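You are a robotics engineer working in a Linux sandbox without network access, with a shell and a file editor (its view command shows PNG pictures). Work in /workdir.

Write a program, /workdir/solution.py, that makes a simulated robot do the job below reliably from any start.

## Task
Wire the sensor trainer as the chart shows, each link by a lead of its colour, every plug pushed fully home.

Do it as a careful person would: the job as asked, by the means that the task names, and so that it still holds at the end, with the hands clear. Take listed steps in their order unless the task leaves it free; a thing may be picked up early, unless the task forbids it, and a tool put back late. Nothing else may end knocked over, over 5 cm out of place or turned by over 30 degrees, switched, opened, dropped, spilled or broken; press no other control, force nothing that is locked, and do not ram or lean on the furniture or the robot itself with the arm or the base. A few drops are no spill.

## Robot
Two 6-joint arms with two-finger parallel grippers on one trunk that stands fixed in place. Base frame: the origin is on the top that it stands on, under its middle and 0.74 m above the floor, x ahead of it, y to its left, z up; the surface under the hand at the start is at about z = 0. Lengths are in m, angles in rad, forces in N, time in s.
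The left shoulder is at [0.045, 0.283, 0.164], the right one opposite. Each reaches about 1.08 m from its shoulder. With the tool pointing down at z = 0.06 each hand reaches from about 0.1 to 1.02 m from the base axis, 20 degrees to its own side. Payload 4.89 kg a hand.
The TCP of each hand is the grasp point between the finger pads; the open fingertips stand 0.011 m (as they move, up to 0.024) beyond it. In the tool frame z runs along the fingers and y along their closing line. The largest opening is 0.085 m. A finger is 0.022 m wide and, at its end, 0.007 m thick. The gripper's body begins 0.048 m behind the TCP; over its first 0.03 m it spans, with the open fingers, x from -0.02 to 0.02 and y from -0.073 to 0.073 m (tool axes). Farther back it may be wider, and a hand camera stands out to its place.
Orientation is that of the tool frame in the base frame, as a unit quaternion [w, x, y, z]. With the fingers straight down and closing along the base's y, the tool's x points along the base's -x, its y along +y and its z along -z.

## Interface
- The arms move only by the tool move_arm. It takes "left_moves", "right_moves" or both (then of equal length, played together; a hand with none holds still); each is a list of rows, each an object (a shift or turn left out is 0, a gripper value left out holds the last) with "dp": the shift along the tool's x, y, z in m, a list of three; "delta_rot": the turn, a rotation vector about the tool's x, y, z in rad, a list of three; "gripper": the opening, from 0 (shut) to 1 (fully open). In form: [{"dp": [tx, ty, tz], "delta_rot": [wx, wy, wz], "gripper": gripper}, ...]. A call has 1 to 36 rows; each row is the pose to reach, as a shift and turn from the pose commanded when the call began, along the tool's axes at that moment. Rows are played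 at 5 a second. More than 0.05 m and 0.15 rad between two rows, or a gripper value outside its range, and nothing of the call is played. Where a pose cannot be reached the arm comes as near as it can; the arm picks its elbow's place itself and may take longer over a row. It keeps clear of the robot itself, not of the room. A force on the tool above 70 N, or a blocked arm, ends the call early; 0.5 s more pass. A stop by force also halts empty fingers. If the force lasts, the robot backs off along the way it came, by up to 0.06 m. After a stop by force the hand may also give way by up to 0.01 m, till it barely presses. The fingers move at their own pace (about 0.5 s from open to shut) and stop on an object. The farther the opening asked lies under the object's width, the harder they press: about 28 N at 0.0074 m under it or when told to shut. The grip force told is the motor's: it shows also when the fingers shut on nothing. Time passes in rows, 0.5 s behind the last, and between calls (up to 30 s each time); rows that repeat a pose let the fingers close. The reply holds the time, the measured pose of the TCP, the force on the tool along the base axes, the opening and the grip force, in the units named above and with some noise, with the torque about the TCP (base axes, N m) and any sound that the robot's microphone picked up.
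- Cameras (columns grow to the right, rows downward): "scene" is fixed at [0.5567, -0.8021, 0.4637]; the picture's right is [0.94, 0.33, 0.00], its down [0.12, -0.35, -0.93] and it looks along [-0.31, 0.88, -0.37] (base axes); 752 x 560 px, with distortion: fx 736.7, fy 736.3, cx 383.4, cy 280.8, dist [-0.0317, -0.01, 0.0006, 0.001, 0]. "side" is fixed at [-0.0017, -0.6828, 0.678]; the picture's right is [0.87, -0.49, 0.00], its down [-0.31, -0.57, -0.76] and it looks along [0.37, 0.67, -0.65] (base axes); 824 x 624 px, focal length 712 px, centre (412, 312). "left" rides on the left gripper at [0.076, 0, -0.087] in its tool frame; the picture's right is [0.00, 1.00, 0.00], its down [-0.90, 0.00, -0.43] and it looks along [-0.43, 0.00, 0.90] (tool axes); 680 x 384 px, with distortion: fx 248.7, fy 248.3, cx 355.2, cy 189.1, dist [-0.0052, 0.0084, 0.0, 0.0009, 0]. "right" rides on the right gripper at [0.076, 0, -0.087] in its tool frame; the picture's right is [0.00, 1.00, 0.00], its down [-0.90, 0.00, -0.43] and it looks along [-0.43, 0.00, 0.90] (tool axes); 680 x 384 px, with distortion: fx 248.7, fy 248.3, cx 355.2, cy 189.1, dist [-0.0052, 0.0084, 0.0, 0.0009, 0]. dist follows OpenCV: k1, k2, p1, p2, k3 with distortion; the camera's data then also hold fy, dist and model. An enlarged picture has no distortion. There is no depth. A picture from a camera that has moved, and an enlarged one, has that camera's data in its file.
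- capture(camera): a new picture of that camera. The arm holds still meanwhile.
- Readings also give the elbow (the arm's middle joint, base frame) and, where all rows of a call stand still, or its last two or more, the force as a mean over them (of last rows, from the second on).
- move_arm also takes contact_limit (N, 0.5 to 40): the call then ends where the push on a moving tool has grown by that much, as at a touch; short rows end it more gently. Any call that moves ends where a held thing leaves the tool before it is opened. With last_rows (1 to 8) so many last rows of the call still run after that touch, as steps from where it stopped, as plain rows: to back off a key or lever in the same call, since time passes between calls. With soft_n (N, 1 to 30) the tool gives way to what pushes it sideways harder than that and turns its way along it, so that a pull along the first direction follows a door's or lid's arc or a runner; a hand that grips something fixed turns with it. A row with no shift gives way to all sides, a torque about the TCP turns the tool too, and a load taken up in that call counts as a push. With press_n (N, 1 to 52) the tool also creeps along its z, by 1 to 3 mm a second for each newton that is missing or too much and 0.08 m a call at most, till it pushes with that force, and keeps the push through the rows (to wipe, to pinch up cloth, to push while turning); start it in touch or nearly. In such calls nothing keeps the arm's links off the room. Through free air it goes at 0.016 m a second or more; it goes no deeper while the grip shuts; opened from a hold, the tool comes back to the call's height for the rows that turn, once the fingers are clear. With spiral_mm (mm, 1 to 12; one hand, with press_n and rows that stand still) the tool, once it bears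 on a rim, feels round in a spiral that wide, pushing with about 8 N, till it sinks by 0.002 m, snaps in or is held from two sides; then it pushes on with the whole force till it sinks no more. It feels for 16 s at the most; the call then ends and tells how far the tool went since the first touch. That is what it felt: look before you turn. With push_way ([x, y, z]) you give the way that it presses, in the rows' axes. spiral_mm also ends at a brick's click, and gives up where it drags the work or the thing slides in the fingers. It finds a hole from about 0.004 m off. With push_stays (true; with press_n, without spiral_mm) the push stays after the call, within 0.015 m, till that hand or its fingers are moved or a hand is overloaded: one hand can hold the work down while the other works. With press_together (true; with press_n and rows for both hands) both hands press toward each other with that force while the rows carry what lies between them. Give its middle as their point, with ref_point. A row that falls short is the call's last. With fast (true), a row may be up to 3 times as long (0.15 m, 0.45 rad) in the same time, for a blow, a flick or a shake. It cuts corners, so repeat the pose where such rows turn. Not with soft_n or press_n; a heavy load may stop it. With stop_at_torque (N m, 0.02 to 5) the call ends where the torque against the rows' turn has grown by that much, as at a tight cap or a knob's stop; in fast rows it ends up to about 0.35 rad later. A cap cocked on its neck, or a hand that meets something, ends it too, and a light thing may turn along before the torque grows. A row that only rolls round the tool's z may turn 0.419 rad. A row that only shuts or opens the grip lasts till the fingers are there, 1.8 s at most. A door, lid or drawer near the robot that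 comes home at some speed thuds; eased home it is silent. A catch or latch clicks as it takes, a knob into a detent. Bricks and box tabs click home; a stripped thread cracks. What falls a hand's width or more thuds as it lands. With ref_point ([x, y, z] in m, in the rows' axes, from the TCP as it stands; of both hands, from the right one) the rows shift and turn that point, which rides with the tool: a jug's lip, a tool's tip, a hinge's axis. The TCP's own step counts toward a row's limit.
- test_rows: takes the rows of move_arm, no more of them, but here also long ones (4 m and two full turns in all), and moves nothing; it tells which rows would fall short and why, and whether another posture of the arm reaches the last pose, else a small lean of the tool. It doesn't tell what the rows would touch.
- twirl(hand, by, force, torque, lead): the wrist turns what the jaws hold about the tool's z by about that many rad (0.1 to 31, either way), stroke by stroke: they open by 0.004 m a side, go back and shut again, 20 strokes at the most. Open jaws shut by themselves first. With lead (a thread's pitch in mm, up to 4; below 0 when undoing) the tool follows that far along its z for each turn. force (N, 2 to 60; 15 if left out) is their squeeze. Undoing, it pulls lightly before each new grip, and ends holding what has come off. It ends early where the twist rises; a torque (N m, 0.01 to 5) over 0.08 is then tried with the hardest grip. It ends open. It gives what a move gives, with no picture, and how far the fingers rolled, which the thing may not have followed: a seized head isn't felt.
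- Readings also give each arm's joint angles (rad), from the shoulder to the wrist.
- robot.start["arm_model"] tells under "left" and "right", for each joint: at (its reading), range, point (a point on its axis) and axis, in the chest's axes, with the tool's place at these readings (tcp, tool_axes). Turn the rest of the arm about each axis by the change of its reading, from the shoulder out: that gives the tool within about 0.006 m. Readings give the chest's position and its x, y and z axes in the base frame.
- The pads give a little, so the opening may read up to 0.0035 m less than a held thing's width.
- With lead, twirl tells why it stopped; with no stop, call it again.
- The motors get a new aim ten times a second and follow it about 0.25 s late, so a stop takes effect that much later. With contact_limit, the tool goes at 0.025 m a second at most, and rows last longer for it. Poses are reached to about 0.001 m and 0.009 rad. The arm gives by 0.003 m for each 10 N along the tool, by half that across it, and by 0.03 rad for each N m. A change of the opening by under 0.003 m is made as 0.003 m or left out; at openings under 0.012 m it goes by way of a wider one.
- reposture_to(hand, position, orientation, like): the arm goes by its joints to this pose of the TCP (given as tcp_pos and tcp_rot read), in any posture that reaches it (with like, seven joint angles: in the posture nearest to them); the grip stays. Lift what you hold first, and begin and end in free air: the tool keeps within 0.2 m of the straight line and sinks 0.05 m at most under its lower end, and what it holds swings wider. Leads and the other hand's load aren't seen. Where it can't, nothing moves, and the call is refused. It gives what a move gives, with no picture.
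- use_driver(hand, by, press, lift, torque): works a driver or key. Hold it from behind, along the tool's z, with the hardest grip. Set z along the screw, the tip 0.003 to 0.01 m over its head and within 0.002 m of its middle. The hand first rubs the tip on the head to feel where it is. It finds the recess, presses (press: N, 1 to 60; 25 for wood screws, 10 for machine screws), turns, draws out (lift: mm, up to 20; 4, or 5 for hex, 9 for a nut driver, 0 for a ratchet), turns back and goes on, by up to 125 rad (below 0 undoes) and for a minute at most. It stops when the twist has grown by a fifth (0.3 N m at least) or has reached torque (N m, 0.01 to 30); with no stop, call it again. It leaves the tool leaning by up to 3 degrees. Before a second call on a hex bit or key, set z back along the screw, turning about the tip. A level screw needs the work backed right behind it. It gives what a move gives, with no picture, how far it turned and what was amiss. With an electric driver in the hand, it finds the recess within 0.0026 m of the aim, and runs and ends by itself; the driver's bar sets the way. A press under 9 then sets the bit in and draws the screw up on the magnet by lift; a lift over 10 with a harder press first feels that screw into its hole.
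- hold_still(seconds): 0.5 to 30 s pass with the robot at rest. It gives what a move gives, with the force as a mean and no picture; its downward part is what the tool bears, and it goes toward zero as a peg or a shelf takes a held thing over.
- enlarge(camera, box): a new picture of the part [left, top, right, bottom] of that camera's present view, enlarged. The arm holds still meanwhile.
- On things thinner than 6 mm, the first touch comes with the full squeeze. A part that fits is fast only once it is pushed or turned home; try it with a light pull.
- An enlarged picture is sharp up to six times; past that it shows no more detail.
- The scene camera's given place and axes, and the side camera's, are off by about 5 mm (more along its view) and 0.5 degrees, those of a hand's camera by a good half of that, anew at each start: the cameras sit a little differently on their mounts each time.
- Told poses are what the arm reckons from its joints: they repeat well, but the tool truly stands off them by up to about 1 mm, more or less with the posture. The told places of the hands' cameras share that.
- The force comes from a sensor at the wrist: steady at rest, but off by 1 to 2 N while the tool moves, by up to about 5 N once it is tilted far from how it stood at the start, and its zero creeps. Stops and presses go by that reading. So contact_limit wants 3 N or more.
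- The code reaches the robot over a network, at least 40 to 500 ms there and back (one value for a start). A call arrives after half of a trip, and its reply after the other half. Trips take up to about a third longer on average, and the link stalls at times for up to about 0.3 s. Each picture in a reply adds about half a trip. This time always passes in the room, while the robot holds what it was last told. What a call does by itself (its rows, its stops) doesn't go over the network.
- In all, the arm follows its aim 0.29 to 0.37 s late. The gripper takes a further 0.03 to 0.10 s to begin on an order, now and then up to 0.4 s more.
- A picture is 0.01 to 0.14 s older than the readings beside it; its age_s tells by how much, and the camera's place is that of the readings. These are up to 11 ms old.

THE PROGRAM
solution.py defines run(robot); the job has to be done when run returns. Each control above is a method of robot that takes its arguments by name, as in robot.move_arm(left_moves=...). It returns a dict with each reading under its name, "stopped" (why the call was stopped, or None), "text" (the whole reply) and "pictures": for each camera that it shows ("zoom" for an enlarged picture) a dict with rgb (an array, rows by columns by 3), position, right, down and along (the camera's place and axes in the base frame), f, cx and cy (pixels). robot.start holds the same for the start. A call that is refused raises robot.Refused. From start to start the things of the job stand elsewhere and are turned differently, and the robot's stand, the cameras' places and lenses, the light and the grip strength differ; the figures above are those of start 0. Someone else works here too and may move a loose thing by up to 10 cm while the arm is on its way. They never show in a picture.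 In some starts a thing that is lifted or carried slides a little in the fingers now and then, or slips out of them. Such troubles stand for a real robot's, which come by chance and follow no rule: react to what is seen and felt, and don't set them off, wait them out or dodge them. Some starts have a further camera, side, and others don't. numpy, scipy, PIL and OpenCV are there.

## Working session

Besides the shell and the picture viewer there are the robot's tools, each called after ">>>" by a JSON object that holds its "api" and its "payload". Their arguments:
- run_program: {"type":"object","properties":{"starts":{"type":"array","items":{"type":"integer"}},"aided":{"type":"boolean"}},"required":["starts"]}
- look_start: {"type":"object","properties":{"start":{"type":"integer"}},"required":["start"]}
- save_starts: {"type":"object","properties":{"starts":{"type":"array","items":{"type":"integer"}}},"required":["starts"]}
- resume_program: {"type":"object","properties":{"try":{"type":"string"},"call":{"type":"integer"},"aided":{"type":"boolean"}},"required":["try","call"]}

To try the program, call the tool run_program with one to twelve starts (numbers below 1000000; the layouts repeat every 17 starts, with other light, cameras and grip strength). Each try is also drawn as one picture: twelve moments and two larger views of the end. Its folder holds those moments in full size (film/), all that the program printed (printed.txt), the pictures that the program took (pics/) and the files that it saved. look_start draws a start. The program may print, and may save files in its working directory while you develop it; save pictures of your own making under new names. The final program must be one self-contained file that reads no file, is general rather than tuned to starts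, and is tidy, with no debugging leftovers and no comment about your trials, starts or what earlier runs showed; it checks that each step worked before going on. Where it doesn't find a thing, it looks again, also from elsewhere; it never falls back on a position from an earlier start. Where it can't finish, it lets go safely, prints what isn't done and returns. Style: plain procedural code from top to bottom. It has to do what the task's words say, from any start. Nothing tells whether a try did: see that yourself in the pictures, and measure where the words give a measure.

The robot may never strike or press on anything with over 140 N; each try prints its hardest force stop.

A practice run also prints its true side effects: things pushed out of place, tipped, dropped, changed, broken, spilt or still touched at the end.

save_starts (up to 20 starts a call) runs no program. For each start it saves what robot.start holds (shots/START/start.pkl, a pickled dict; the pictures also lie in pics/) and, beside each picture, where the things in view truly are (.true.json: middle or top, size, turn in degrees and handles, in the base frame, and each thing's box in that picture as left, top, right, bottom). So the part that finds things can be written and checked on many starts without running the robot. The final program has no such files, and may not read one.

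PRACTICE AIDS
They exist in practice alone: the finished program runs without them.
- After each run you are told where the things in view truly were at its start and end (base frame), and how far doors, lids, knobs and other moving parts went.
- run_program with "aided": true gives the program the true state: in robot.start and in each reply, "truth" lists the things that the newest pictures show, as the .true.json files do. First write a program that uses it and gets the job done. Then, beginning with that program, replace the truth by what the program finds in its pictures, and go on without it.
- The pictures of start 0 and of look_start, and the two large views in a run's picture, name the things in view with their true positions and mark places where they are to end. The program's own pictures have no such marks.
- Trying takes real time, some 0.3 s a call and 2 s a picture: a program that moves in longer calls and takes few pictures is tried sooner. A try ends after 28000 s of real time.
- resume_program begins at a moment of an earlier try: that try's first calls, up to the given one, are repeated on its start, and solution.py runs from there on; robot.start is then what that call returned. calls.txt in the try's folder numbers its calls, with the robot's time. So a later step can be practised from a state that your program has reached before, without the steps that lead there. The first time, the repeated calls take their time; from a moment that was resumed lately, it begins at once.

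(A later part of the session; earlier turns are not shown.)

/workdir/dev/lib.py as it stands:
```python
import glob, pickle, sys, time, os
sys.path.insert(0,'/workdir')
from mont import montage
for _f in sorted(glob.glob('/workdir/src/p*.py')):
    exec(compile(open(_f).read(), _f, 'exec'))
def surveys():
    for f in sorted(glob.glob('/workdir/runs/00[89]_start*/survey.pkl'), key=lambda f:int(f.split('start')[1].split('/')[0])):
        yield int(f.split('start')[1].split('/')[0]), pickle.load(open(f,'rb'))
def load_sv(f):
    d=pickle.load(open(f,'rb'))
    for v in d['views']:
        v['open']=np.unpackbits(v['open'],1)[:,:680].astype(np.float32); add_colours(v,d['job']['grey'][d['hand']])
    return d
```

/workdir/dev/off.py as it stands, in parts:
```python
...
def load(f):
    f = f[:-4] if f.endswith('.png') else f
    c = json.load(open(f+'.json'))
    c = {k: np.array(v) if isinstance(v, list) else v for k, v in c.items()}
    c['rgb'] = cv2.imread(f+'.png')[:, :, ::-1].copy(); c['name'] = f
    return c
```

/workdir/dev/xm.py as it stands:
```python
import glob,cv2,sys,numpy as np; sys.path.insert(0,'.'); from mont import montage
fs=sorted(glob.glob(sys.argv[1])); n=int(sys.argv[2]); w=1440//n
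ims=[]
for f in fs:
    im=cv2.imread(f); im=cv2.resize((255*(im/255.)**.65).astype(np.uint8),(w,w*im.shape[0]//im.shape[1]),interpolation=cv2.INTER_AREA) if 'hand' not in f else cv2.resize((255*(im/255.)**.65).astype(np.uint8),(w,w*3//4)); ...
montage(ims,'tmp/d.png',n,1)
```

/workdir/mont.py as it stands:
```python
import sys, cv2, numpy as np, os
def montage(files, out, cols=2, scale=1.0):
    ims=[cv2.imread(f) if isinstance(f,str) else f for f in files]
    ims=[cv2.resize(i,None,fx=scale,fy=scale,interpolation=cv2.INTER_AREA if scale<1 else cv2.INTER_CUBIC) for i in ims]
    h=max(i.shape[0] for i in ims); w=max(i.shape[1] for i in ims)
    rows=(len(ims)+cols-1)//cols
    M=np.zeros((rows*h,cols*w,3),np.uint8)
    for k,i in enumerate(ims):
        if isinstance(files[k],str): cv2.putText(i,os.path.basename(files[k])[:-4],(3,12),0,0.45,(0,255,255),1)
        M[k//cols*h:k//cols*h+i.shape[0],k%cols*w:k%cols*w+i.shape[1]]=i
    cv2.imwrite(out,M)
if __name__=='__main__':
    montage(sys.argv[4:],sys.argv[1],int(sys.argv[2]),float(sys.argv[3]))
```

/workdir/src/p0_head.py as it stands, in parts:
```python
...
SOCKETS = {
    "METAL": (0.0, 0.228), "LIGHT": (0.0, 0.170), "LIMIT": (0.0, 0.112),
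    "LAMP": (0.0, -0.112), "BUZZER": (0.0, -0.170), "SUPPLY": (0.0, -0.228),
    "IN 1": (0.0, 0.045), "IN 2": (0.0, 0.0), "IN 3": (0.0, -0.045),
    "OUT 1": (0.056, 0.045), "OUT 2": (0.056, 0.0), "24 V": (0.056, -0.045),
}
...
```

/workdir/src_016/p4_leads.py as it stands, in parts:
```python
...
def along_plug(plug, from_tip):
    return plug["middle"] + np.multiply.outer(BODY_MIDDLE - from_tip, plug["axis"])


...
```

>>> {"api": "run_program", "payload": {"starts": [17,28,30], "aided": true}}

```text
start 17: the program ran to its end; ended at 630 s after 273 calls; force stops 0; side effects: none; picture: runs/020_start17/film.png
truly, at the start (base frame, m): yellow lead middle [0.374, 0.217, 0.004]; yellow plug middle [0.307, 0.248, 0.008], turned -78.0 degrees; yellow plug middle [0.318, 0.197, 0.008], turned -78.0 degrees; yellow lead middle [0.343, 0.099, 0.003]; yellow plug middle [0.264, 0.13, 0.008], turned -102.0 degrees; yellow plug middle [0.253, 0.079, 0.008], turned -102.0 degrees; yellow lead middle [0.332, 0.0, 0.003]; yellow plug middle [0.236, 0.03, 0.008], turned -80.0 degrees; yellow plug middle [0.245, -0.021, 0.008], turned -81.0 degrees; blue lead middle [0.29, -0.139, 0.006]; blue plug middle [0.208, -0.085, 0.007], turned -109.0 degrees; blue plug middle [0.191, -0.134, 0.008], turned -104.0 degrees; blue lead middle [0.269, -0.2, 0.004]; blue plug middle [0.17, -0.206, 0.007], turned -72.0 degrees; blue plug middle [0.188, -0.254, 0.008], turned -73.0 degrees; red lead middle [0.203, -0.194, 0.003]
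truly, at the end (base frame, m): yellow lead middle [0.374, 0.217, 0.004]; yellow plug middle [0.307, 0.248, 0.008], turned -78.0 degrees; yellow plug middle [0.318, 0.197, 0.008], turned -78.0 degrees; yellow lead middle [0.343, 0.099, 0.003]; yellow plug middle [0.264, 0.13, 0.008], turned -102.0 degrees; yellow plug middle [0.253, 0.079, 0.008], turned -102.0 degrees; yellow lead middle [0.332, 0.0, 0.003]; yellow plug middle [0.236, 0.03, 0.008], turned -80.0 degrees; yellow plug middle [0.245, -0.021, 0.008], turned -81.0 degrees; blue lead middle [0.479, -0.09, 0.089]; blue plug middle [0.428, -0.167, 0.054], turned -86.0 degrees; blue plug middle [0.483, -0.01, 0.054], turned 104.0 degrees; blue lead middle [0.458, -0.129, 0.132]; blue plug middle [0.428, -0.225, 0.054], turned -95.0 degrees; blue plug middle [0.484, -0.055, 0.054], turned 24.0 degrees; red lead middle [0.497, -0.207, 0.116]

start 28: the program ran to its end; ended at 460 s after 209 calls; force stops 0; side effects: none; picture: runs/020_start28/film.png
truly, at the start (base frame, m): yellow lead middle [0.413, 0.304, 0.003]; yellow plug middle [0.32, 0.334, 0.008], turned -93.0 degrees; yellow plug middle [0.318, 0.283, 0.008], turned -93.0 degrees; yellow lead middle [0.313, 0.129, 0.004]; yellow plug middle [0.215, 0.158, 0.008], turned -95.0 degrees; yellow plug middle [0.222, 0.107, 0.008], turned -91.0 degrees; yellow lead middle [0.287, 0.058, 0.003]; yellow plug middle [0.19, 0.051, 0.008], turned -69.0 degrees; yellow plug middle [0.206, 0.001, 0.008], turned -72.0 degrees; blue lead middle [0.343, -0.111, 0.004]; blue plug middle [0.255, -0.089, 0.008], turned -88.0 degrees; blue plug middle [0.257, -0.141, 0.008], turned -88.0 degrees; blue lead middle [0.259, -0.083, 0.003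]; blue plug middle [0.161, -0.091, 0.008], turned -70.0 degrees; blue plug middle [0.179, -0.139, 0.008], turned -70.0 degrees; red lead middle [0.439, -0.396, 0.003]
truly, at the end (base frame, m): yellow lead middle [0.413, 0.304, 0.003]; yellow plug middle [0.32, 0.334, 0.008], turned -93.0 degrees; yellow plug middle [0.318, 0.283, 0.008], turned -93.0 degrees; yellow lead middle [0.313, 0.129, 0.004]; yellow plug middle [0.215, 0.158, 0.008], turned -95.0 degrees; yellow plug middle [0.222, 0.107, 0.008], turned -91.0 degrees; yellow lead middle [0.287, 0.058, 0.003]; yellow plug middle [0.19, 0.051, 0.008], turned -69.0 degrees; yellow plug middle [0.206, 0.001, 0.008], turned -72.0 degrees; blue lead middle [0.383, -0.145, 0.034]; blue plug middle [0.428, -0.225, 0.054], turned -94.0 degrees; blue plug middle [0.38, -0.006, 0.007], turned 179.0 degrees; blue lead middle [0.259, -0.083, 0.003]; blue plug middle [0.161, -0.091, 0.008], turned -70.0 degrees; blue plug middle [0.178, -0.14, 0.008], turned -71.0 degrees; red lead middle [0.46, -0.186, 0.131]

start 30: the program ran to its end; ended at 692 s after 268 calls; force stops 0; side effects: none; picture: runs/020_start30/film.png
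truly, at the start (base frame, m): yellow lead middle [0.314, 0.272, 0.003]; yellow plug middle [0.221, 0.3, 0.008], turned -91.0 degrees; yellow plug middle [0.219, 0.248, 0.008], turned -91.0 degrees; yellow lead middle [0.309, 0.136, 0.003]; yellow plug middle [0.239, 0.197, 0.008], turned -125.0 degrees; yellow plug middle [0.209, 0.155, 0.008], turned -125.0 degrees; yellow lead middle [0.345, 0.083, 0.005]; yellow plug middle [0.272, 0.151, 0.008], turned -94.0 degrees; yellow plug middle [0.269, 0.1, 0.008], turned -94.0 degrees; blue lead middle [0.353, -0.083, 0.003]; blue plug middle [0.287, -0.108, 0.008], turned -87.0 degrees; blue plug middle [0.291, -0.16, 0.008], turned -86.0 degrees; blue lead middle [0.211, -0.113, 0.003]; blue plug middle [0.147, -0.038, 0.008], turned -124.0 degrees; blue plug middle [0.118, -0.081, 0.008], turned -124.0 degrees; red lead middle [0.203, -0.222, 0.003]
truly, at the end (base frame, m): yellow lead middle [0.314, 0.272, 0.003]; yellow plug middle [0.221, 0.3, 0.008], turned -91.0 degrees; yellow plug middle [0.219, 0.248, 0.008], turned -91.0 degrees; yellow lead middle [0.309, 0.136, 0.003]; yellow plug middle [0.239, 0.197, 0.008], turned -125.0 degrees; yellow plug middle [0.209, 0.155, 0.008], turned -125.0 degrees; yellow lead middle [0.345, 0.083, 0.005]; yellow plug middle [0.272, 0.151, 0.008], turned -94.0 degrees; yellow plug middle [0.269, 0.1, 0.008], turned -94.0 degrees; blue lead middle [0.463, -0.073, 0.133]; blue plug middle [0.484, -0.005, 0.054], turned -63.0 degrees; blue plug middle [0.428, -0.175, 0.054], turned -90.0 degrees; blue lead middle [0.458, -0.029, 0.073]; blue plug middle [0.428, -0.117, 0.054], turned -89.0 degrees; blue plug middle [0.484, 0.04, 0.054], turned -62.0 degrees; red lead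 middle [0.482, -0.138, 0.124]
```

```bash
cd /workdir; for s in 17 28 30; do echo == $s; grep -E "PRINT|LAY|SPOT|SHOT|TARGET|NOT HOME|real|>>" runs/020_start$s/log.txt | grep -v "heard: snap" | grep -v " lead:" | sed -E 's/ [0-9]+s\]/]/; s/ lk .*//' | cut -c1-150; done; python3 dev/xm.py 'runs/020_start[12]*/x_0[01]*.png' 5
```

```text
== 17
[46] TARGET red  [106, -215, 8] hd -3 tilt 90
[56]   SPOT [243.3, -301.1, 0.2] 0.1
[58]   SHOT [239.7, -215.5, 409.4] []
[60]   SHOT [264.8, -346.3, 410.2] []
[62]   SHOT [264.2, -345.8, 329.5] []
[64]   SHOT [333.5, -340.0, 259.7] []
[66]   SHOT [383.1, -334.1, 170.3] []
[94] TARGET red  [336, -254, 14] hd 11 tilt 59
[115]    >> stopped in row 19 (right hand): the force on the tool changed by as much as was asked [368.6, -100.9, 153.3]
[128] TARGET blue  [188, -215, 8] hd 24 tilt 90
[138]   SPOT [242.4, -224.6, 0.2] -0.0
[140]   SHOT [239.9, -208.3, 409.8] [('b', [239.0, -208.0, 385.0], 45), ('b', [312.0, -194.0, 105.0], 5)]
[142]   SHOT [263.0, -270.4, 410.5] [('b', [263.0, -271.0, 385.0], 45), ('b', [230.0, -218.0, 102.0], 5)]
[144]   SHOT [263.3, -269.8, 330.1] [('b', [263.0, -270.0, 305.0], 45), ('b', [234.0, -213.0, 23.0], 4)]
[146]   SHOT [332.9, -270.1, 259.8] [('b', [333.0, -271.0, 234.0], 45), ('b', [243.0, -201.0, 19.0], 43)]
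[148]   SHOT [383.3, -269.7, 169.8] [('b', [383.0, -270.0, 144.0], 45)]
[172] TARGET blue  [334, -199, 9] hd -4 tilt 81
[193]    >> stopped in row 17 (right hand): the force on the tool changed by as much as was asked [373.2, -54.3, 122.3]
[206] TARGET blue  [207, -80, 8] hd -19 tilt 90
[216]   SPOT [257.0, -94.6, 0.2] -0.4
[218]   SHOT [225.9, -86.5, 409.6] [('b', [225.0, -86.0, 385.0], 47), ('b', [311.0, -68.0, 106.0], 5)]
[220]   SHOT [277.7, -140.1, 410.5] [('b', [278.0, -141.0, 386.0], 46), ('b', [243.0, -100.0, 102.0], 7)]
[222]   SHOT [278.1, -140.2, 329.8] [('b', [278.0, -141.0, 305.0], 46), ('b', [254.0, -90.0, 23.0], 6)]
[224]   SHOT [342.2, -168.3, 260.4] [('b', [342.0, -169.0, 236.0], 47), ('b', [254.0, -92.0, 23.0], 1)]
[226]   SHOT [388.1, -186.0, 169.9] [('b', [388.0, -186.0, 145.0], 46)]
[237]    >> stopped in row 15 (right hand): the force on the tool changed by as much as was asked [319.3, -167.1, 112.1]
[250] TARGET blue  [287, -106, 9] hd -2 tilt 85
[271]    >> stopped in row 10 (right hand): the force on the tool changed by as much as was asked [425.2, -10.3, 111.8]
[273] real 1016
== 28
[46] TARGET red  [341, -394, 8] hd 15 tilt 90
[56]   SPOT [257.2, -211.1, 0.1] -0.4
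[58]   SHOT [357.7, -390.5, 409.8] []
[60]   SHOT [278.0, -256.3, 409.4] []
[62]   SHOT [278.6, -256.7, 329.8] []
[64]   SHOT [342.3, -284.1, 260.8] []
[66]   SHOT [388.0, -303.6, 170.2] []
[94] TARGET red  [295, -218, 9] hd -0 tilt 82
[127] TARGET blue  [256, -89, 8] hd 2 tilt 88
[137]   SPOT [257.2, -153.1, 0.1] -0.4
[139]   SHOT [272.4, -89.1, 410.0] [('b', [271.0, -89.0, 385.0], 47), ('b', [335.0, -70.0, 107.0], 9)]
[141]   SHOT [277.9, -198.4, 409.5] [('b', [279.0, -200.0, 384.0], 47), ('b', [228.0, -143.0, 106.0], 8)]
[143]   SHOT [278.2, -198.2, 329.9] [('b', [279.0, -199.0, 305.0], 47), ('b', [255.0, -154.0, 25.0], 8)]
[145]   SHOT [342.4, -225.8, 259.9] [('b', [343.0, -227.0, 234.0], 47), ('b', [313.0, -108.0, 18.0], 45)]
[147]   SHOT [388.2, -246.0, 170.2] [('b', [389.0, -247.0, 145.0], 47)]
[171] TARGET blue  [380, -7, 8] hd -94 tilt 89
[175] PRINT BUZZER to OUT 2: the right hand cannot get at the blue plug.
[187] TARGET blue  [380, -7, 8] hd -94 tilt 88
[191] PRINT BUZZER to OUT 2: the right hand cannot get at the blue plug.
[197]    >> left hand out of reach, approached as far as the arm can: row 5 (row 5: joint 3 at its end (1 is at the shoulder); short by 0.009 m and 0.
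[199]    >> left hand out of reach, approached as far as the arm can: row 1 (row 1: joint 3 at its end (1 is at the shoulder); short by 0.029 m and 0.
[201]    >> left hand out of reach, approached as far as the arm can: row 1 (row 1: joint 3 at its end (1 is at the shoulder); short by 0.012 m and 0.
[204] TARGET blue  [381, -8, 9] hd -94 tilt 89
[208] PRINT BUZZER to OUT 2: the left hand cannot get at the blue plug.
[209] real 739
== 30
[46] TARGET red  [116, -179, 8] hd -11 tilt 90
[56]   SPOT [218.2, -232.7, 0.7] -0.0
[58]   SHOT [238.6, -183.8, 409.6] []
[60]   SHOT [240.7, -277.5, 410.0] []
[62]   SHOT [239.0, -278.6, 330.6] []
[64]   SHOT [308.8, -278.3, 259.0] []
[66]   SHOT [358.6, -278.5, 170.0] []
[90] TARGET red  [276, -230, 8] hd 24 tilt 90
[111]    >> stopped in row 14 (right hand): the force on the tool changed by as much as was asked [381.3, -50.2, 109.5]
[124] TARGET blue  [292, -159, 8] hd 5 tilt 90
[134]   SPOT [267.5, -39.4, 0.7] -0.7
[136]   SHOT [309.3, -157.5, 409.9] [('b', [349.0, -118.0, 122.0], 23), ('b', [307.0, -157.0, 385.0], 52)]
[138]   SHOT [288.7, -84.0, 409.5] [('b', [236.0, -43.0, 117.0], 28), ('b', [290.0, -86.0, 384.0], 52)]
[140]   SHOT [288.3, -84.9, 330.6] [('b', [241.0, -51.0, 37.0], 27), ('b', [289.0, -87.0, 305.0], 52)]
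[142]   SHOT [341.9, -129.8, 259.4] [('b', [343.0, -132.0, 234.0], 52)]
[144]   SHOT [380.2, -162.0, 170.1] [('b', [381.0, -164.0, 145.0], 52)]
[155]    >> stopped in row 16 (right hand): the force on the tool changed by as much as was asked [318.4, -174.4, 117.1]
[168] TARGET blue  [304, -80, 8] hd -40 tilt 90
[189]    >> stopped in row 17 (right hand): the force on the tool changed by as much as was asked [372.2, -4.5, 127.5]
[202] TARGET blue  [147, -38, 8] hd -33 tilt 90
[212]   SPOT [254.8, 1.9, 0.7] -0.6
[214]   SHOT [199.9, -49.6, 410.1] [('b', [199.0, -49.0, 384.0], 47), ('b', [281.0, -37.0, 104.0], 5)]
[216]   SHOT [275.6, -44.2, 410.0] [('b', [276.0, -45.0, 384.0], 47), ('b', [256.0, 17.0, 100.0], 3)]
[218]   SHOT [275.5, -43.8, 330.3] [('b', [276.0, -44.0, 304.0], 47), ('b', [256.0, 15.0, 23.0], 3)]
[220]   SHOT [333.5, -82.7, 260.1] [('b', [334.0, -84.0, 234.0], 47), ('b', [255.0, 14.0, 23.0], 4)]
[222]   SHOT [374.8, -111.1, 169.8] [('b', [375.0, -112.0, 144.0], 47)]
[233]    >> stopped in row 10 (right hand): the force on the tool changed by as much as was asked [364.5, -117.2, 110.0]
[246] TARGET blue  [279, 73, 9] hd -54 tilt 92
[247]    >> right hand out of reach, approached as far as the arm can: row 6 (row 6: joint 3 at its end (1 is at the shoulder); short by 0.004 m and 0
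[268] real 1049
```

View /workdir/tmp/d.png

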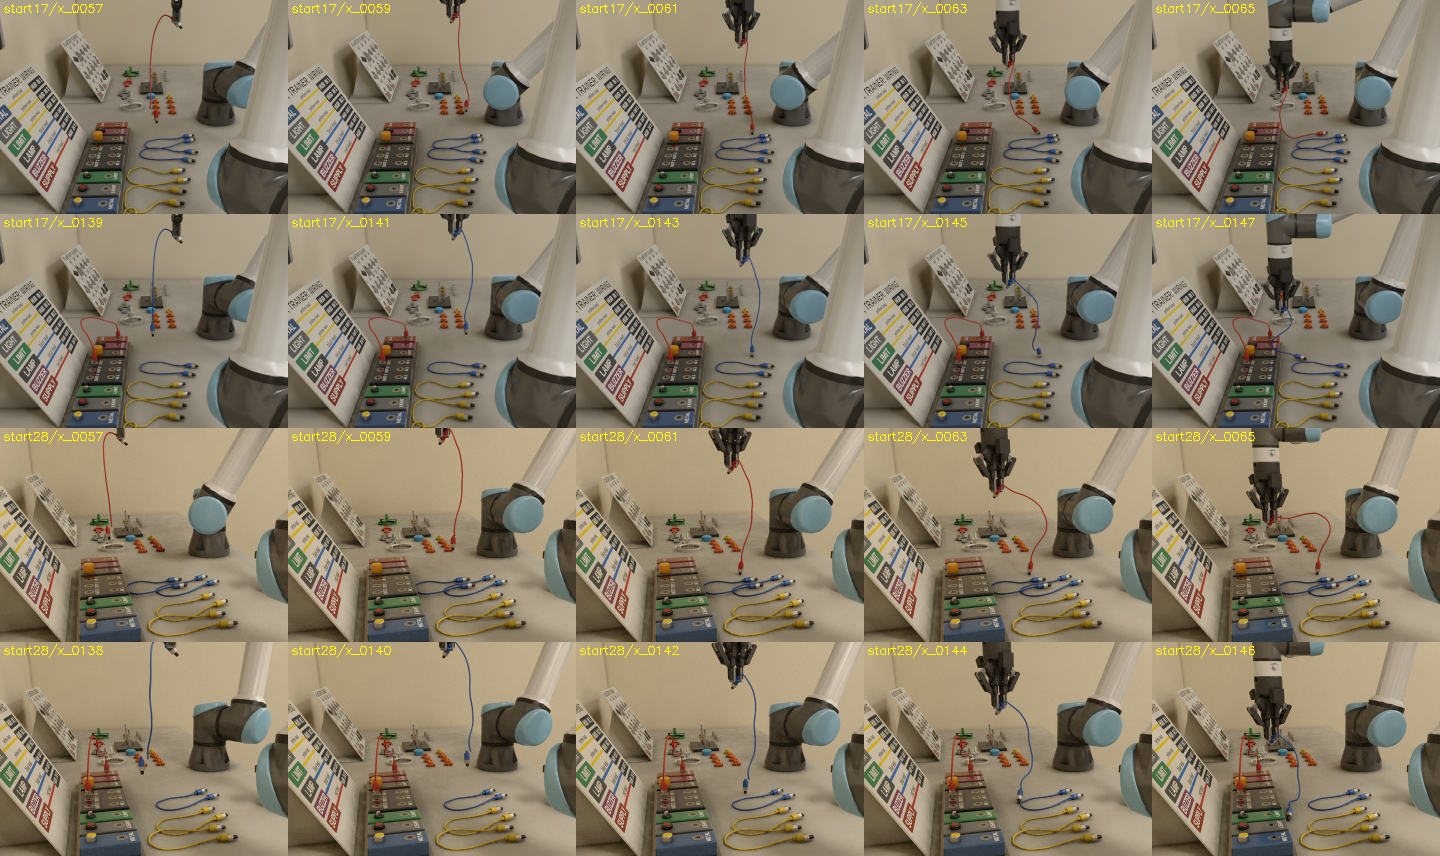

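```bash
cd /workdir && cat > dev/shape.py <<'E'
import sys; sys.path.insert(0,'dev')
from lib import *
ims=[]
for f in sorted(glob.glob(f'runs/{sys.argv[1]}/sv*.pkl')):
    d=pickle.load(open(f,'rb')); b=d['job']['board'][d['hand']]
    for l in d['leads']:
        if len(l['sockets'])!=1: continue
        im=np.full((240,240,3),255,np.uint8); o=l['ends'][0]['middle']*[1,1,0]
        pts=np.r_[[along_plug(l['ends'][0],0.011)],l['cable'],[along_plug(l['ends'][1],0.0)]]-o
        top=np.c_[170+pts[:,0]*650,85-pts[:,1]*650*-np.sign(SOCKETS[l['ends'][0]['socket']][1])].astype(np.int32); side=np.c_[170+pts[:,0]*650,238-pts[:,2]*650].astype(np.int32)
        for q,c in ((top,(200,0,0)),(side,(0,130,0))):
            cv2.polylines(im,[q],False,c,1,cv2.LINE_AA); cv2.polylines(im,[q[-2:],q[:2]],False,(0,0,200),4)
        cv2.line(im,(143,0),(143,240),(180,180,180)); cv2.rectangle(im,(0,0),(239,239),(0,0,0))
        cv2.putText(im,f[14:-4]+' '+l['ends'][0]['socket'],(3,12),0,.4,(0,0,0)); ims.append(im)
montage(ims[:30],'tmp/d.png',6,1)
E
python3 dev/shape.py '020*'; cp tmp/d.png tmp/d1.png; python3 dev/shape.py '016_start2[135]'; python3 -c "
import cv2,numpy as np; cv2.imwrite('tmp/d.png',np.vstack([cv2.imread('tmp/d1.png'),cv2.imread('tmp/d.png')[:720]]))"
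```

```text
(no output)
```

View /workdir/tmp/d.png

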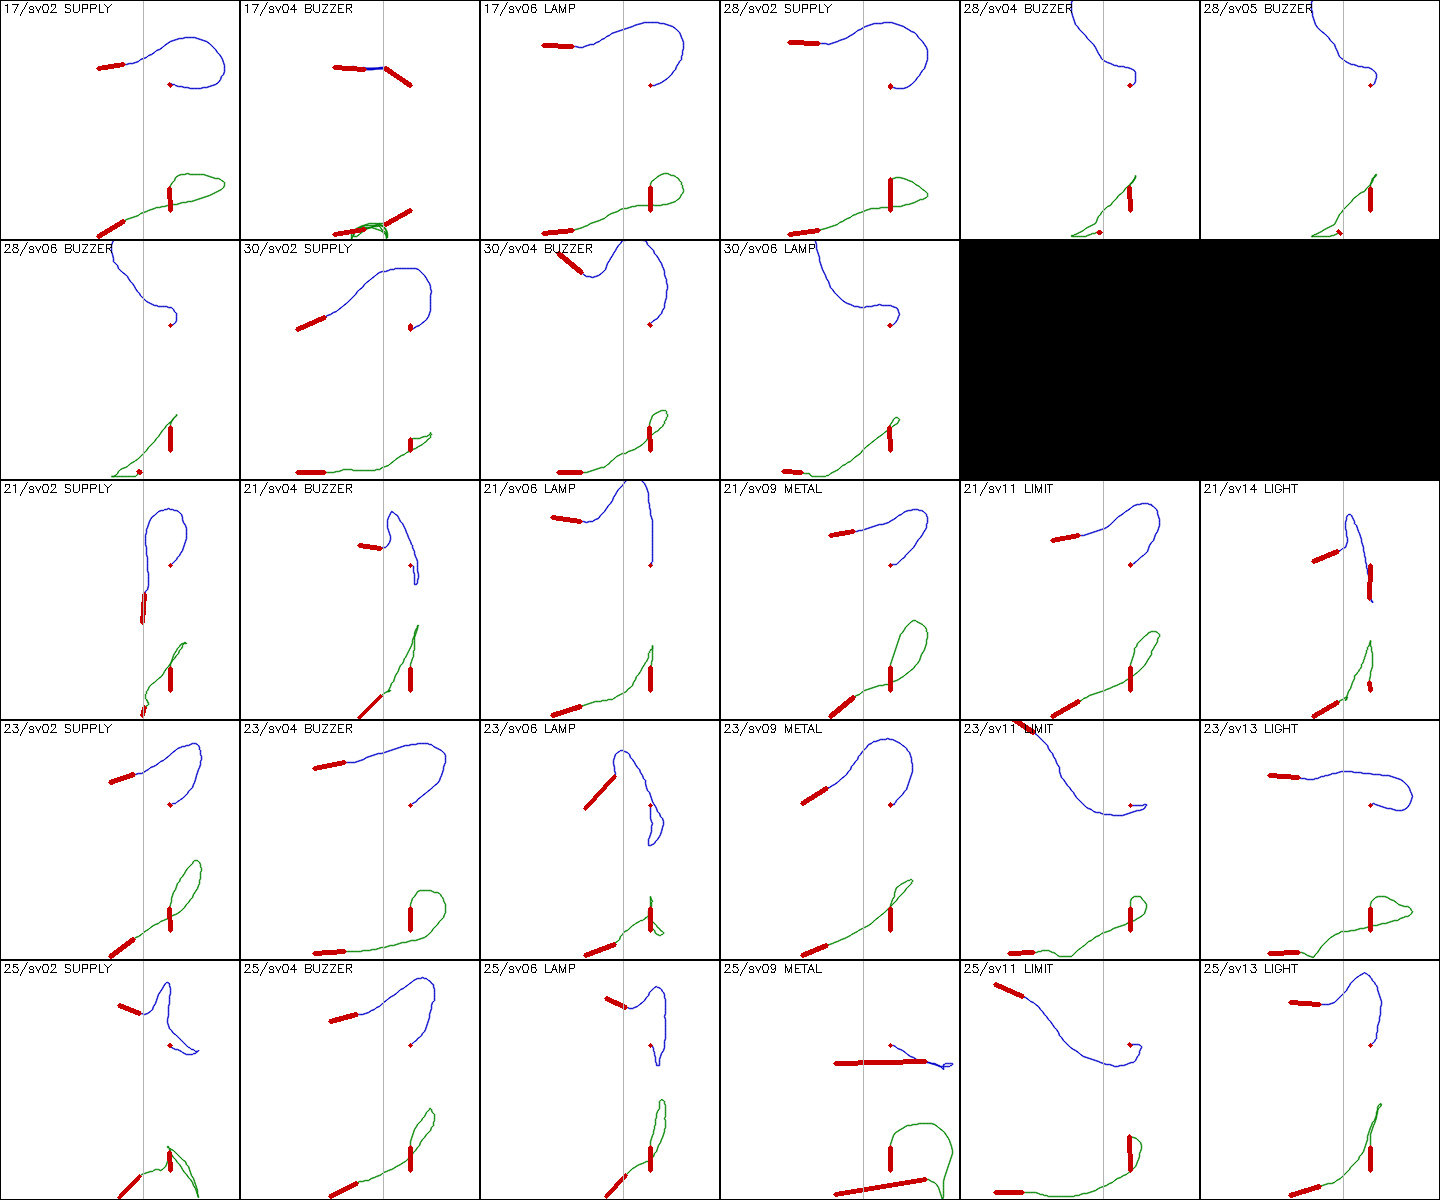

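```bash
cd /workdir && wc -l src/*.py dev/debug.py && cat build.sh && cat src/p0_head.py src/p1_cam.py src/p1b_hand.py src/p2_move.py
```

```text
   81 src/p0_head.py
   63 src/p1_cam.py
   24 src/p1b_hand.py
  118 src/p2_move.py
  140 src/p3_board.py
  209 src/p4_leads.py
  141 src/p5_survey.py
  177 src/p6_grip.py
  240 src/p7_insert.py
   75 src/p8_chart.py
  155 src/p9_main.py
  133 dev/debug.py
 1556 total
#!/bin/bash
cd /workdir; cat $(ls src/p*.py | LC_ALL=C sort) > solution.py
[ "$1" = final ] || cat dev/debug.py >> solution.py
python3 -m py_compile solution.py; rm -rf __pycache__; wc -l solution.py
"""Wires the sensor trainer as its chart shows.

The hand cameras are calibrated on the trainer's sockets. The leads are then found and
traced in 3-D, and each plug is gripped at a slant, turned upright and pushed home.
"""
import itertools

import cv2
import numpy as np
from scipy import ndimage
from scipy.optimize import least_squares, linear_sum_assignment
from scipy.spatial.transform import Rotation

X, Y, Z = np.eye(3)
SIDE = {"left": 1.0, "right": -1.0}
DOWN = np.diag([-1.0, 1.0, -1.0])
FULL_OPEN = 0.085
SHOULDER_RADIUS, WRIST_LENGTH, WRIST_OFFSET = 0.072, 0.242, 0.125
PAD_WIDTH, PAD_CORNER = 0.022, np.array([-0.011, 0.0, 0.0235])

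# The trainer, in its own frame: the origin is on the table under the hub's socket IN 2.
DECK = 0.0418
SOCKETS = {
    "METAL": (0.0, 0.228), "LIGHT": (0.0, 0.170), "LIMIT": (0.0, 0.112),
    "LAMP": (0.0, -0.112), "BUZZER": (0.0, -0.170), "SUPPLY": (0.0, -0.228),
    "IN 1": (0.0, 0.045), "IN 2": (0.0, 0.0), "IN 3": (0.0, -0.045),
    "OUT 1": (0.056, 0.045), "OUT 2": (0.056, 0.0), "24 V": (0.056, -0.045),
}
MODULES, HUB_SOCKETS = list(SOCKETS)[:6], list(SOCKETS)[6:]
SOCKET_POINTS = np.array([(x, y, DECK) for x, y in SOCKETS.values()])
RING_INNER, RING_OUTER = 0.0073, 0.0104
TRAINER_BOXES = np.array([[(-0.027, -0.250, 0.0), (0.077, 0.250, DECK)],
                          [(-0.042, -0.272, 0.0), (0.090, 0.272, 0.008)],
                          [(0.041, -0.185, 0.0), (0.069, -0.098, 0.066)],
                          [(0.041, 0.098, 0.0), (0.069, 0.242, 0.062)]])
CHART_FOOT, CHART_UP = np.array([0.105, 0.0, 0.0]), np.array([0.5, 0.0, 0.866])

# A plug, measured from its tip: black nose, metal collar, coloured body and boot.
NOSE_END, COLLAR_END, BODY_END, PLUG_END = 0.011, 0.021, 0.0375, 0.046
BODY_MIDDLE = (COLLAR_END + BODY_END) / 2
NOSE_RADIUS, BODY_RADIUS, BOOT_RADIUS, CABLE_RADIUS = 0.004, 0.0075, 0.0036, 0.002
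CABLE_LENGTH, TRACE_STEP = 0.315, 0.005
LONE_END_COST, KNOWN_LEAD_COST, LOST_CABLE_COST = 24.0, 12.0, 45.0
HUES = {"red": (1, 9), "blue": (223, 12), "yellow": (50, 8)}

# How a plug is gripped; its slant is the angle between it and the fingers.
GRIP_DEPTH, PAD_CLEARANCE, RELEASE_OPENING = 0.0085, 0.0058, 0.025
MIN_SLANT, MAX_SLANT = 0.4, 1.15
EASY_GRIP, TIGHT_GRIP = 13.0, 40.0
DEPTH_PRIOR = 2500

# Where the other plug's tip hangs when the hand holds a lead up by one plug.
HANG_ASIDE, HANG_BELOW = 0.05, 0.31

# The ways of a plug's tip at a socket, as (beyond it, above it).
HOVER, SKIM = 0.04, 0.0025
WAY_IN = (-0.065, HOVER), (-0.035, HOVER)
SWEEP_AWAY = (-0.035, HOVER), (-0.035, SKIM), (0.016, SKIM)
SWEEP_NEARER = (0.017, HOVER), (0.017, SKIM), (-0.025, SKIM)
SWEEPS = SWEEP_AWAY, SWEEP_NEARER, SWEEP_AWAY
MAX_STEPS = 44

# The letters that the chart uses, as strokes through points written as digit pairs (x, y).
STROKES = {
    "A": "084088 2565", "B": "08005061625404 5475775808", "E": "60000868 0464",
    "G": "71502002062858777444", "H": "0008 6068 0464", "I": "0008", "L": "000868",
    "M": "0800488088", "N": "08006860", "O": "205072765828060220", "P": "08005061635505",
    "R": "08005071735404 4478", "S": "61501001036567581807", "T": "0060 3038",
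    "U": "000718586760", "V": "003860", "Y": "003460 3438", "Z": "00600868",
    "1": "023038 0858", "2": "01104051530858", "3": "0110405152245557481807", "4": "48400656",
}


class Trouble(Exception):
    """A step did not work out."""


class OutOfReach(Trouble):
    """This hand cannot get there."""


# ---------------------------------------------------------------- geometry and cameras

def unit(v):
    v = np.asarray(v, float)
    return v / (np.linalg.norm(v, axis=-1, keepdims=True) + 1e-12)


def length(v):
    return np.linalg.norm(v, axis=-1)


def turn(vector):
    return Rotation.from_rotvec(vector).as_matrix()


def turn_vector(matrix):
    return Rotation.from_matrix(matrix).as_rotvec()


def normals(axis):
    """Two unit vectors square to each other and to the axis (or to each of many)."""
    first = unit(np.cross(axis, np.where(np.abs(axis[..., 2:]) < 0.9, Z, X)))
    return first, np.cross(axis, first)


def as_view(picture, fix=np.zeros(6)):
    """A picture with its camera, moved by the correction found for its mount."""
    axes = turn(turn_vector(np.column_stack([picture[k] for k in ("right", "down", "along")])))
    return {"rgb": picture["rgb"],
            "eye": np.asarray(picture["position"]) + axes @ fix[:3],
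            "axes": axes @ turn(fix[3:]),
            "f": np.array([picture["f"], picture.get("fy", picture["f"])]),
            "centre": np.array([picture["cx"], picture["cy"]]) - 0.5,
            "dist": picture.get("dist")}


def project(view, points):
    local = (points - view["eye"]) @ view["axes"]
    depth = np.maximum(local[..., 2], 1e-3)
    x, y = np.clip(local[..., 0] / depth, -3, 3), np.clip(local[..., 1] / depth, -3, 3)
    if view["dist"] is not None:
        k1, k2, p1, p2, k3 = view["dist"]
        r2 = x * x + y * y
        gain = 1 + r2 * (k1 + r2 * (k2 + r2 * k3))
        x, y = (x * gain + 2 * p1 * x * y + p2 * (r2 + 2 * x * x),
                y * gain + 2 * p2 * x * y + p1 * (r2 + 2 * y * y))
    return np.stack([x, y], -1) * view["f"] + view["centre"]


def sample(image, pixels, outside=0.0):
    """The image's values at an array of pixel positions of any shape."""
    flat = pixels.reshape(-1, 2).astype(np.float32)
    count = len(flat)
    flat = np.pad(flat, ((0, 1024 - count % 1024), (0, 0))).reshape(-1, 1024, 2)
    values = cv2.remap(image, flat, None, cv2.INTER_LINEAR, borderValue=(outside,) * 4)
    channels = image.shape[2:]
    return values.reshape((-1,) + channels)[:count].reshape(pixels.shape[:-1] + channels)


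def level_grid(xs, ys, z):
    return np.stack(np.broadcast_arrays(xs[:, None], ys[None, :], z), -1)


def hand_parts(opening):
    """The hand in its tool frame, as solids between two rectangles (z, x0, x1, y0, y1).

    The pads come first.
    """
    half = opening * 500
    back = np.sqrt(57.15 ** 2 - (half - 5.6) ** 2) - 57.15
    finger = np.array([
        [(23.5 + back, -11, 11, half, half + 7.3), (back - 15, -11, 11, half, half + 7.3)],
        [(17.5 + back, -7.5, 7.5, half, half + 14), (back - 15, -7.5, 7.5, half, half + 14)],
        [(back - 15, -14, 14, half, half + 14), (back - 21, -14, 14, half, half + 32)],
        [(back - 21, -14, 14, half, half + 32), (-75, -18, 18, 6, 70)]])
    body = [[(-48, -15, 15, -17, 17), (-100, -20, 20, -42, 42)],
            [(-100, -38, 38, -34, 34), (-300, -44, 44, -44, 44)],
            [(-82, -56, -33, -18, 18), (-122, -56, -33, -18, 18)],
            [(-82, 66, 92, -14, 14), (-122, 38, 100, -14, 14)]]
    mirrored = finger[..., [0, 1, 2, 4, 3]] * [1, 1, 1, -1, -1]
    return np.concatenate([np.stack([finger, mirrored], 1).reshape(-1, 2, 5), body]) / 1000


def part_corners(parts):
    return parts[..., [[1, 3, 0], [1, 4, 0], [2, 4, 0], [2, 3, 0]]]


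# ---------------------------------------------------------------- moving and looking

def tool_pose(job, hand):
    w, x, y, z = job["reading"][hand + "_tcp_rot"]
    position = np.array(job["reading"][hand + "_tcp_pos"], float)
    return position, Rotation.from_quat([x, y, z, w]).as_matrix()


def attitude(lean_x, lean_y, heading):
    """The tool's axes: pointing down, turned to a heading, then leaned."""
    return turn([lean_x, lean_y, 0.0]) @ turn(Z * heading) @ DOWN


def attitude_angles(axes, middle):
    """The inverse of attitude, with the heading within half a turn of middle."""
    hinge = np.cross(-Z, axes[:, 2])
    lean = unit(hinge) * np.arctan2(length(hinge), -axes[2, 2])
    level = turn(-lean) @ axes @ DOWN
    heading = (np.arctan2(level[1, 0], level[0, 0]) - middle + np.pi) % (2 * np.pi)
    return np.array([lean[0], lean[1], heading - np.pi + middle])


def easy_heading(job, hand, position, axes):
    """The heading that leaves the arm's last joint in the middle of its range."""
    pivot = job["robot"].start["arm_model"][hand]["point"][0]
    x, y, _ = position - WRIST_LENGTH * axes[:, 2] - pivot
    return np.arctan2(y, x) + SIDE[hand] * np.arcsin(min(WRIST_OFFSET / np.hypot(x, y), 1))


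def path_rows(job, hand, poses, step, step_turn):
    """Rows that lead from the present pose straight through the given poses."""
    origin, frame = tool_pose(job, hand)
    joints = job["reading"][hand + "_joint angles"]
    rows, place, angles = [], origin, attitude_angles(frame, SIDE[hand] * (joints[-1] - joints[0]))
    for goal, axes in poses:
        shift = goal - place
        swing = attitude_angles(axes, easy_heading(job, hand, goal, axes)) - angles
        count = int(max(length(shift) / step,
                        (length(swing[:2]) + abs(swing[2])) / step_turn)) + 1
        for share in np.arange(1, count + 1) / count:
            rows.append({
                "dp": ((place + share * shift - origin) @ frame).tolist(),
                "delta_rot": turn_vector(frame.T @ attitude(*(angles + share * swing))).tolist()})
        place, angles = goal, angles + swing
    return rows


def play(job, hand, rows, **options):
    job["reading"] = job["robot"].move_arm(**{hand + "_moves": rows}, **options)
    return job["reading"]


def move(job, hand, poses, opening=None, step=0.04, rest=0, **options):
    """Moves through the poses; tells whether that ended without a stop."""
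    for index in range(len(poses), 0, -1):
        rows = path_rows(job, hand, poses[:index], step, 0.14)
        if len(rows) + rest <= 36:
            break
    whole = len(rows) + rest <= 36
    rows = (rows + rows[-1:] * rest)[:36]
    if opening is not None:
        rows = [dict(row, gripper=opening / FULL_OPEN) for row in rows]
    if play(job, hand, rows, **options)["stopped"]:
        return False
    left_over = poses[index if whole else 0:]
    return not left_over or move(job, hand, left_over, opening, step, rest, **options)


def reachable(job, hand, poses):
    for step in 0.04 * 1.3 ** np.arange(8):
        rows = path_rows(job, hand, poses, step, 6 * step)
        if len(rows) <= 36:
            break
    return "fall short" not in job["robot"].test_rows(**{hand + "_moves": rows})["text"]


def off_shoulder(point, height=None):
    """The point, moved ahead where the hand could not rise there past a shoulder."""
    x, y, z = point
    return np.array([max(x, 0.24 if abs(y) > 0.12 else 0.2), y, z if height is None else height])


def park(job, hand):
    move(job, hand, [(np.array([0.45, 0.56 * SIDE[hand], 0.45]), DOWN)], FULL_OPEN)


def viewing_pose(job, hand, eye, target, heading=0.0, above=0.2):
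    """The tool pose that sets the camera at eye, with the target above the picture's middle."""
    along = unit(target - eye)
    right = unit(np.cross(turn(Z * heading) @ (X + 0.3 * Z), along))
    camera = np.column_stack([right, np.cross(along, right), along]) @ turn(-above * X)
    offset, mount = job["mount"][hand]
    axes = camera @ mount.T
    return eye - axes @ offset, axes


def snap(job, hand):
    return job["robot"].capture(camera=hand)["pictures"][hand]


def look(job, hand):
    return as_view(snap(job, hand), job["fix"][hand])


def look_closely(job, hand, target, zoom):
    """An enlarged picture of what lies around the target."""
    position, axes = tool_pose(job, hand)
    offset, mount = job["mount"][hand]
    fix = job["fix"][hand]
    lens = dict(job["lens"][hand], axes=axes @ mount @ turn(fix[3:]),
                eye=position + axes @ (offset + mount @ fix[:3]))
    size = np.array(lens["rgb"].shape[1::-1])
    half = np.round(size / zoom / 2)
    middle = np.round(np.clip(project(lens, target), half, size - half))
    box = [int(v) for v in np.r_[middle - half, middle + half]]
    return as_view(job["robot"].enlarge(camera=hand, box=box)["pictures"]["zoom"], fix)
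```

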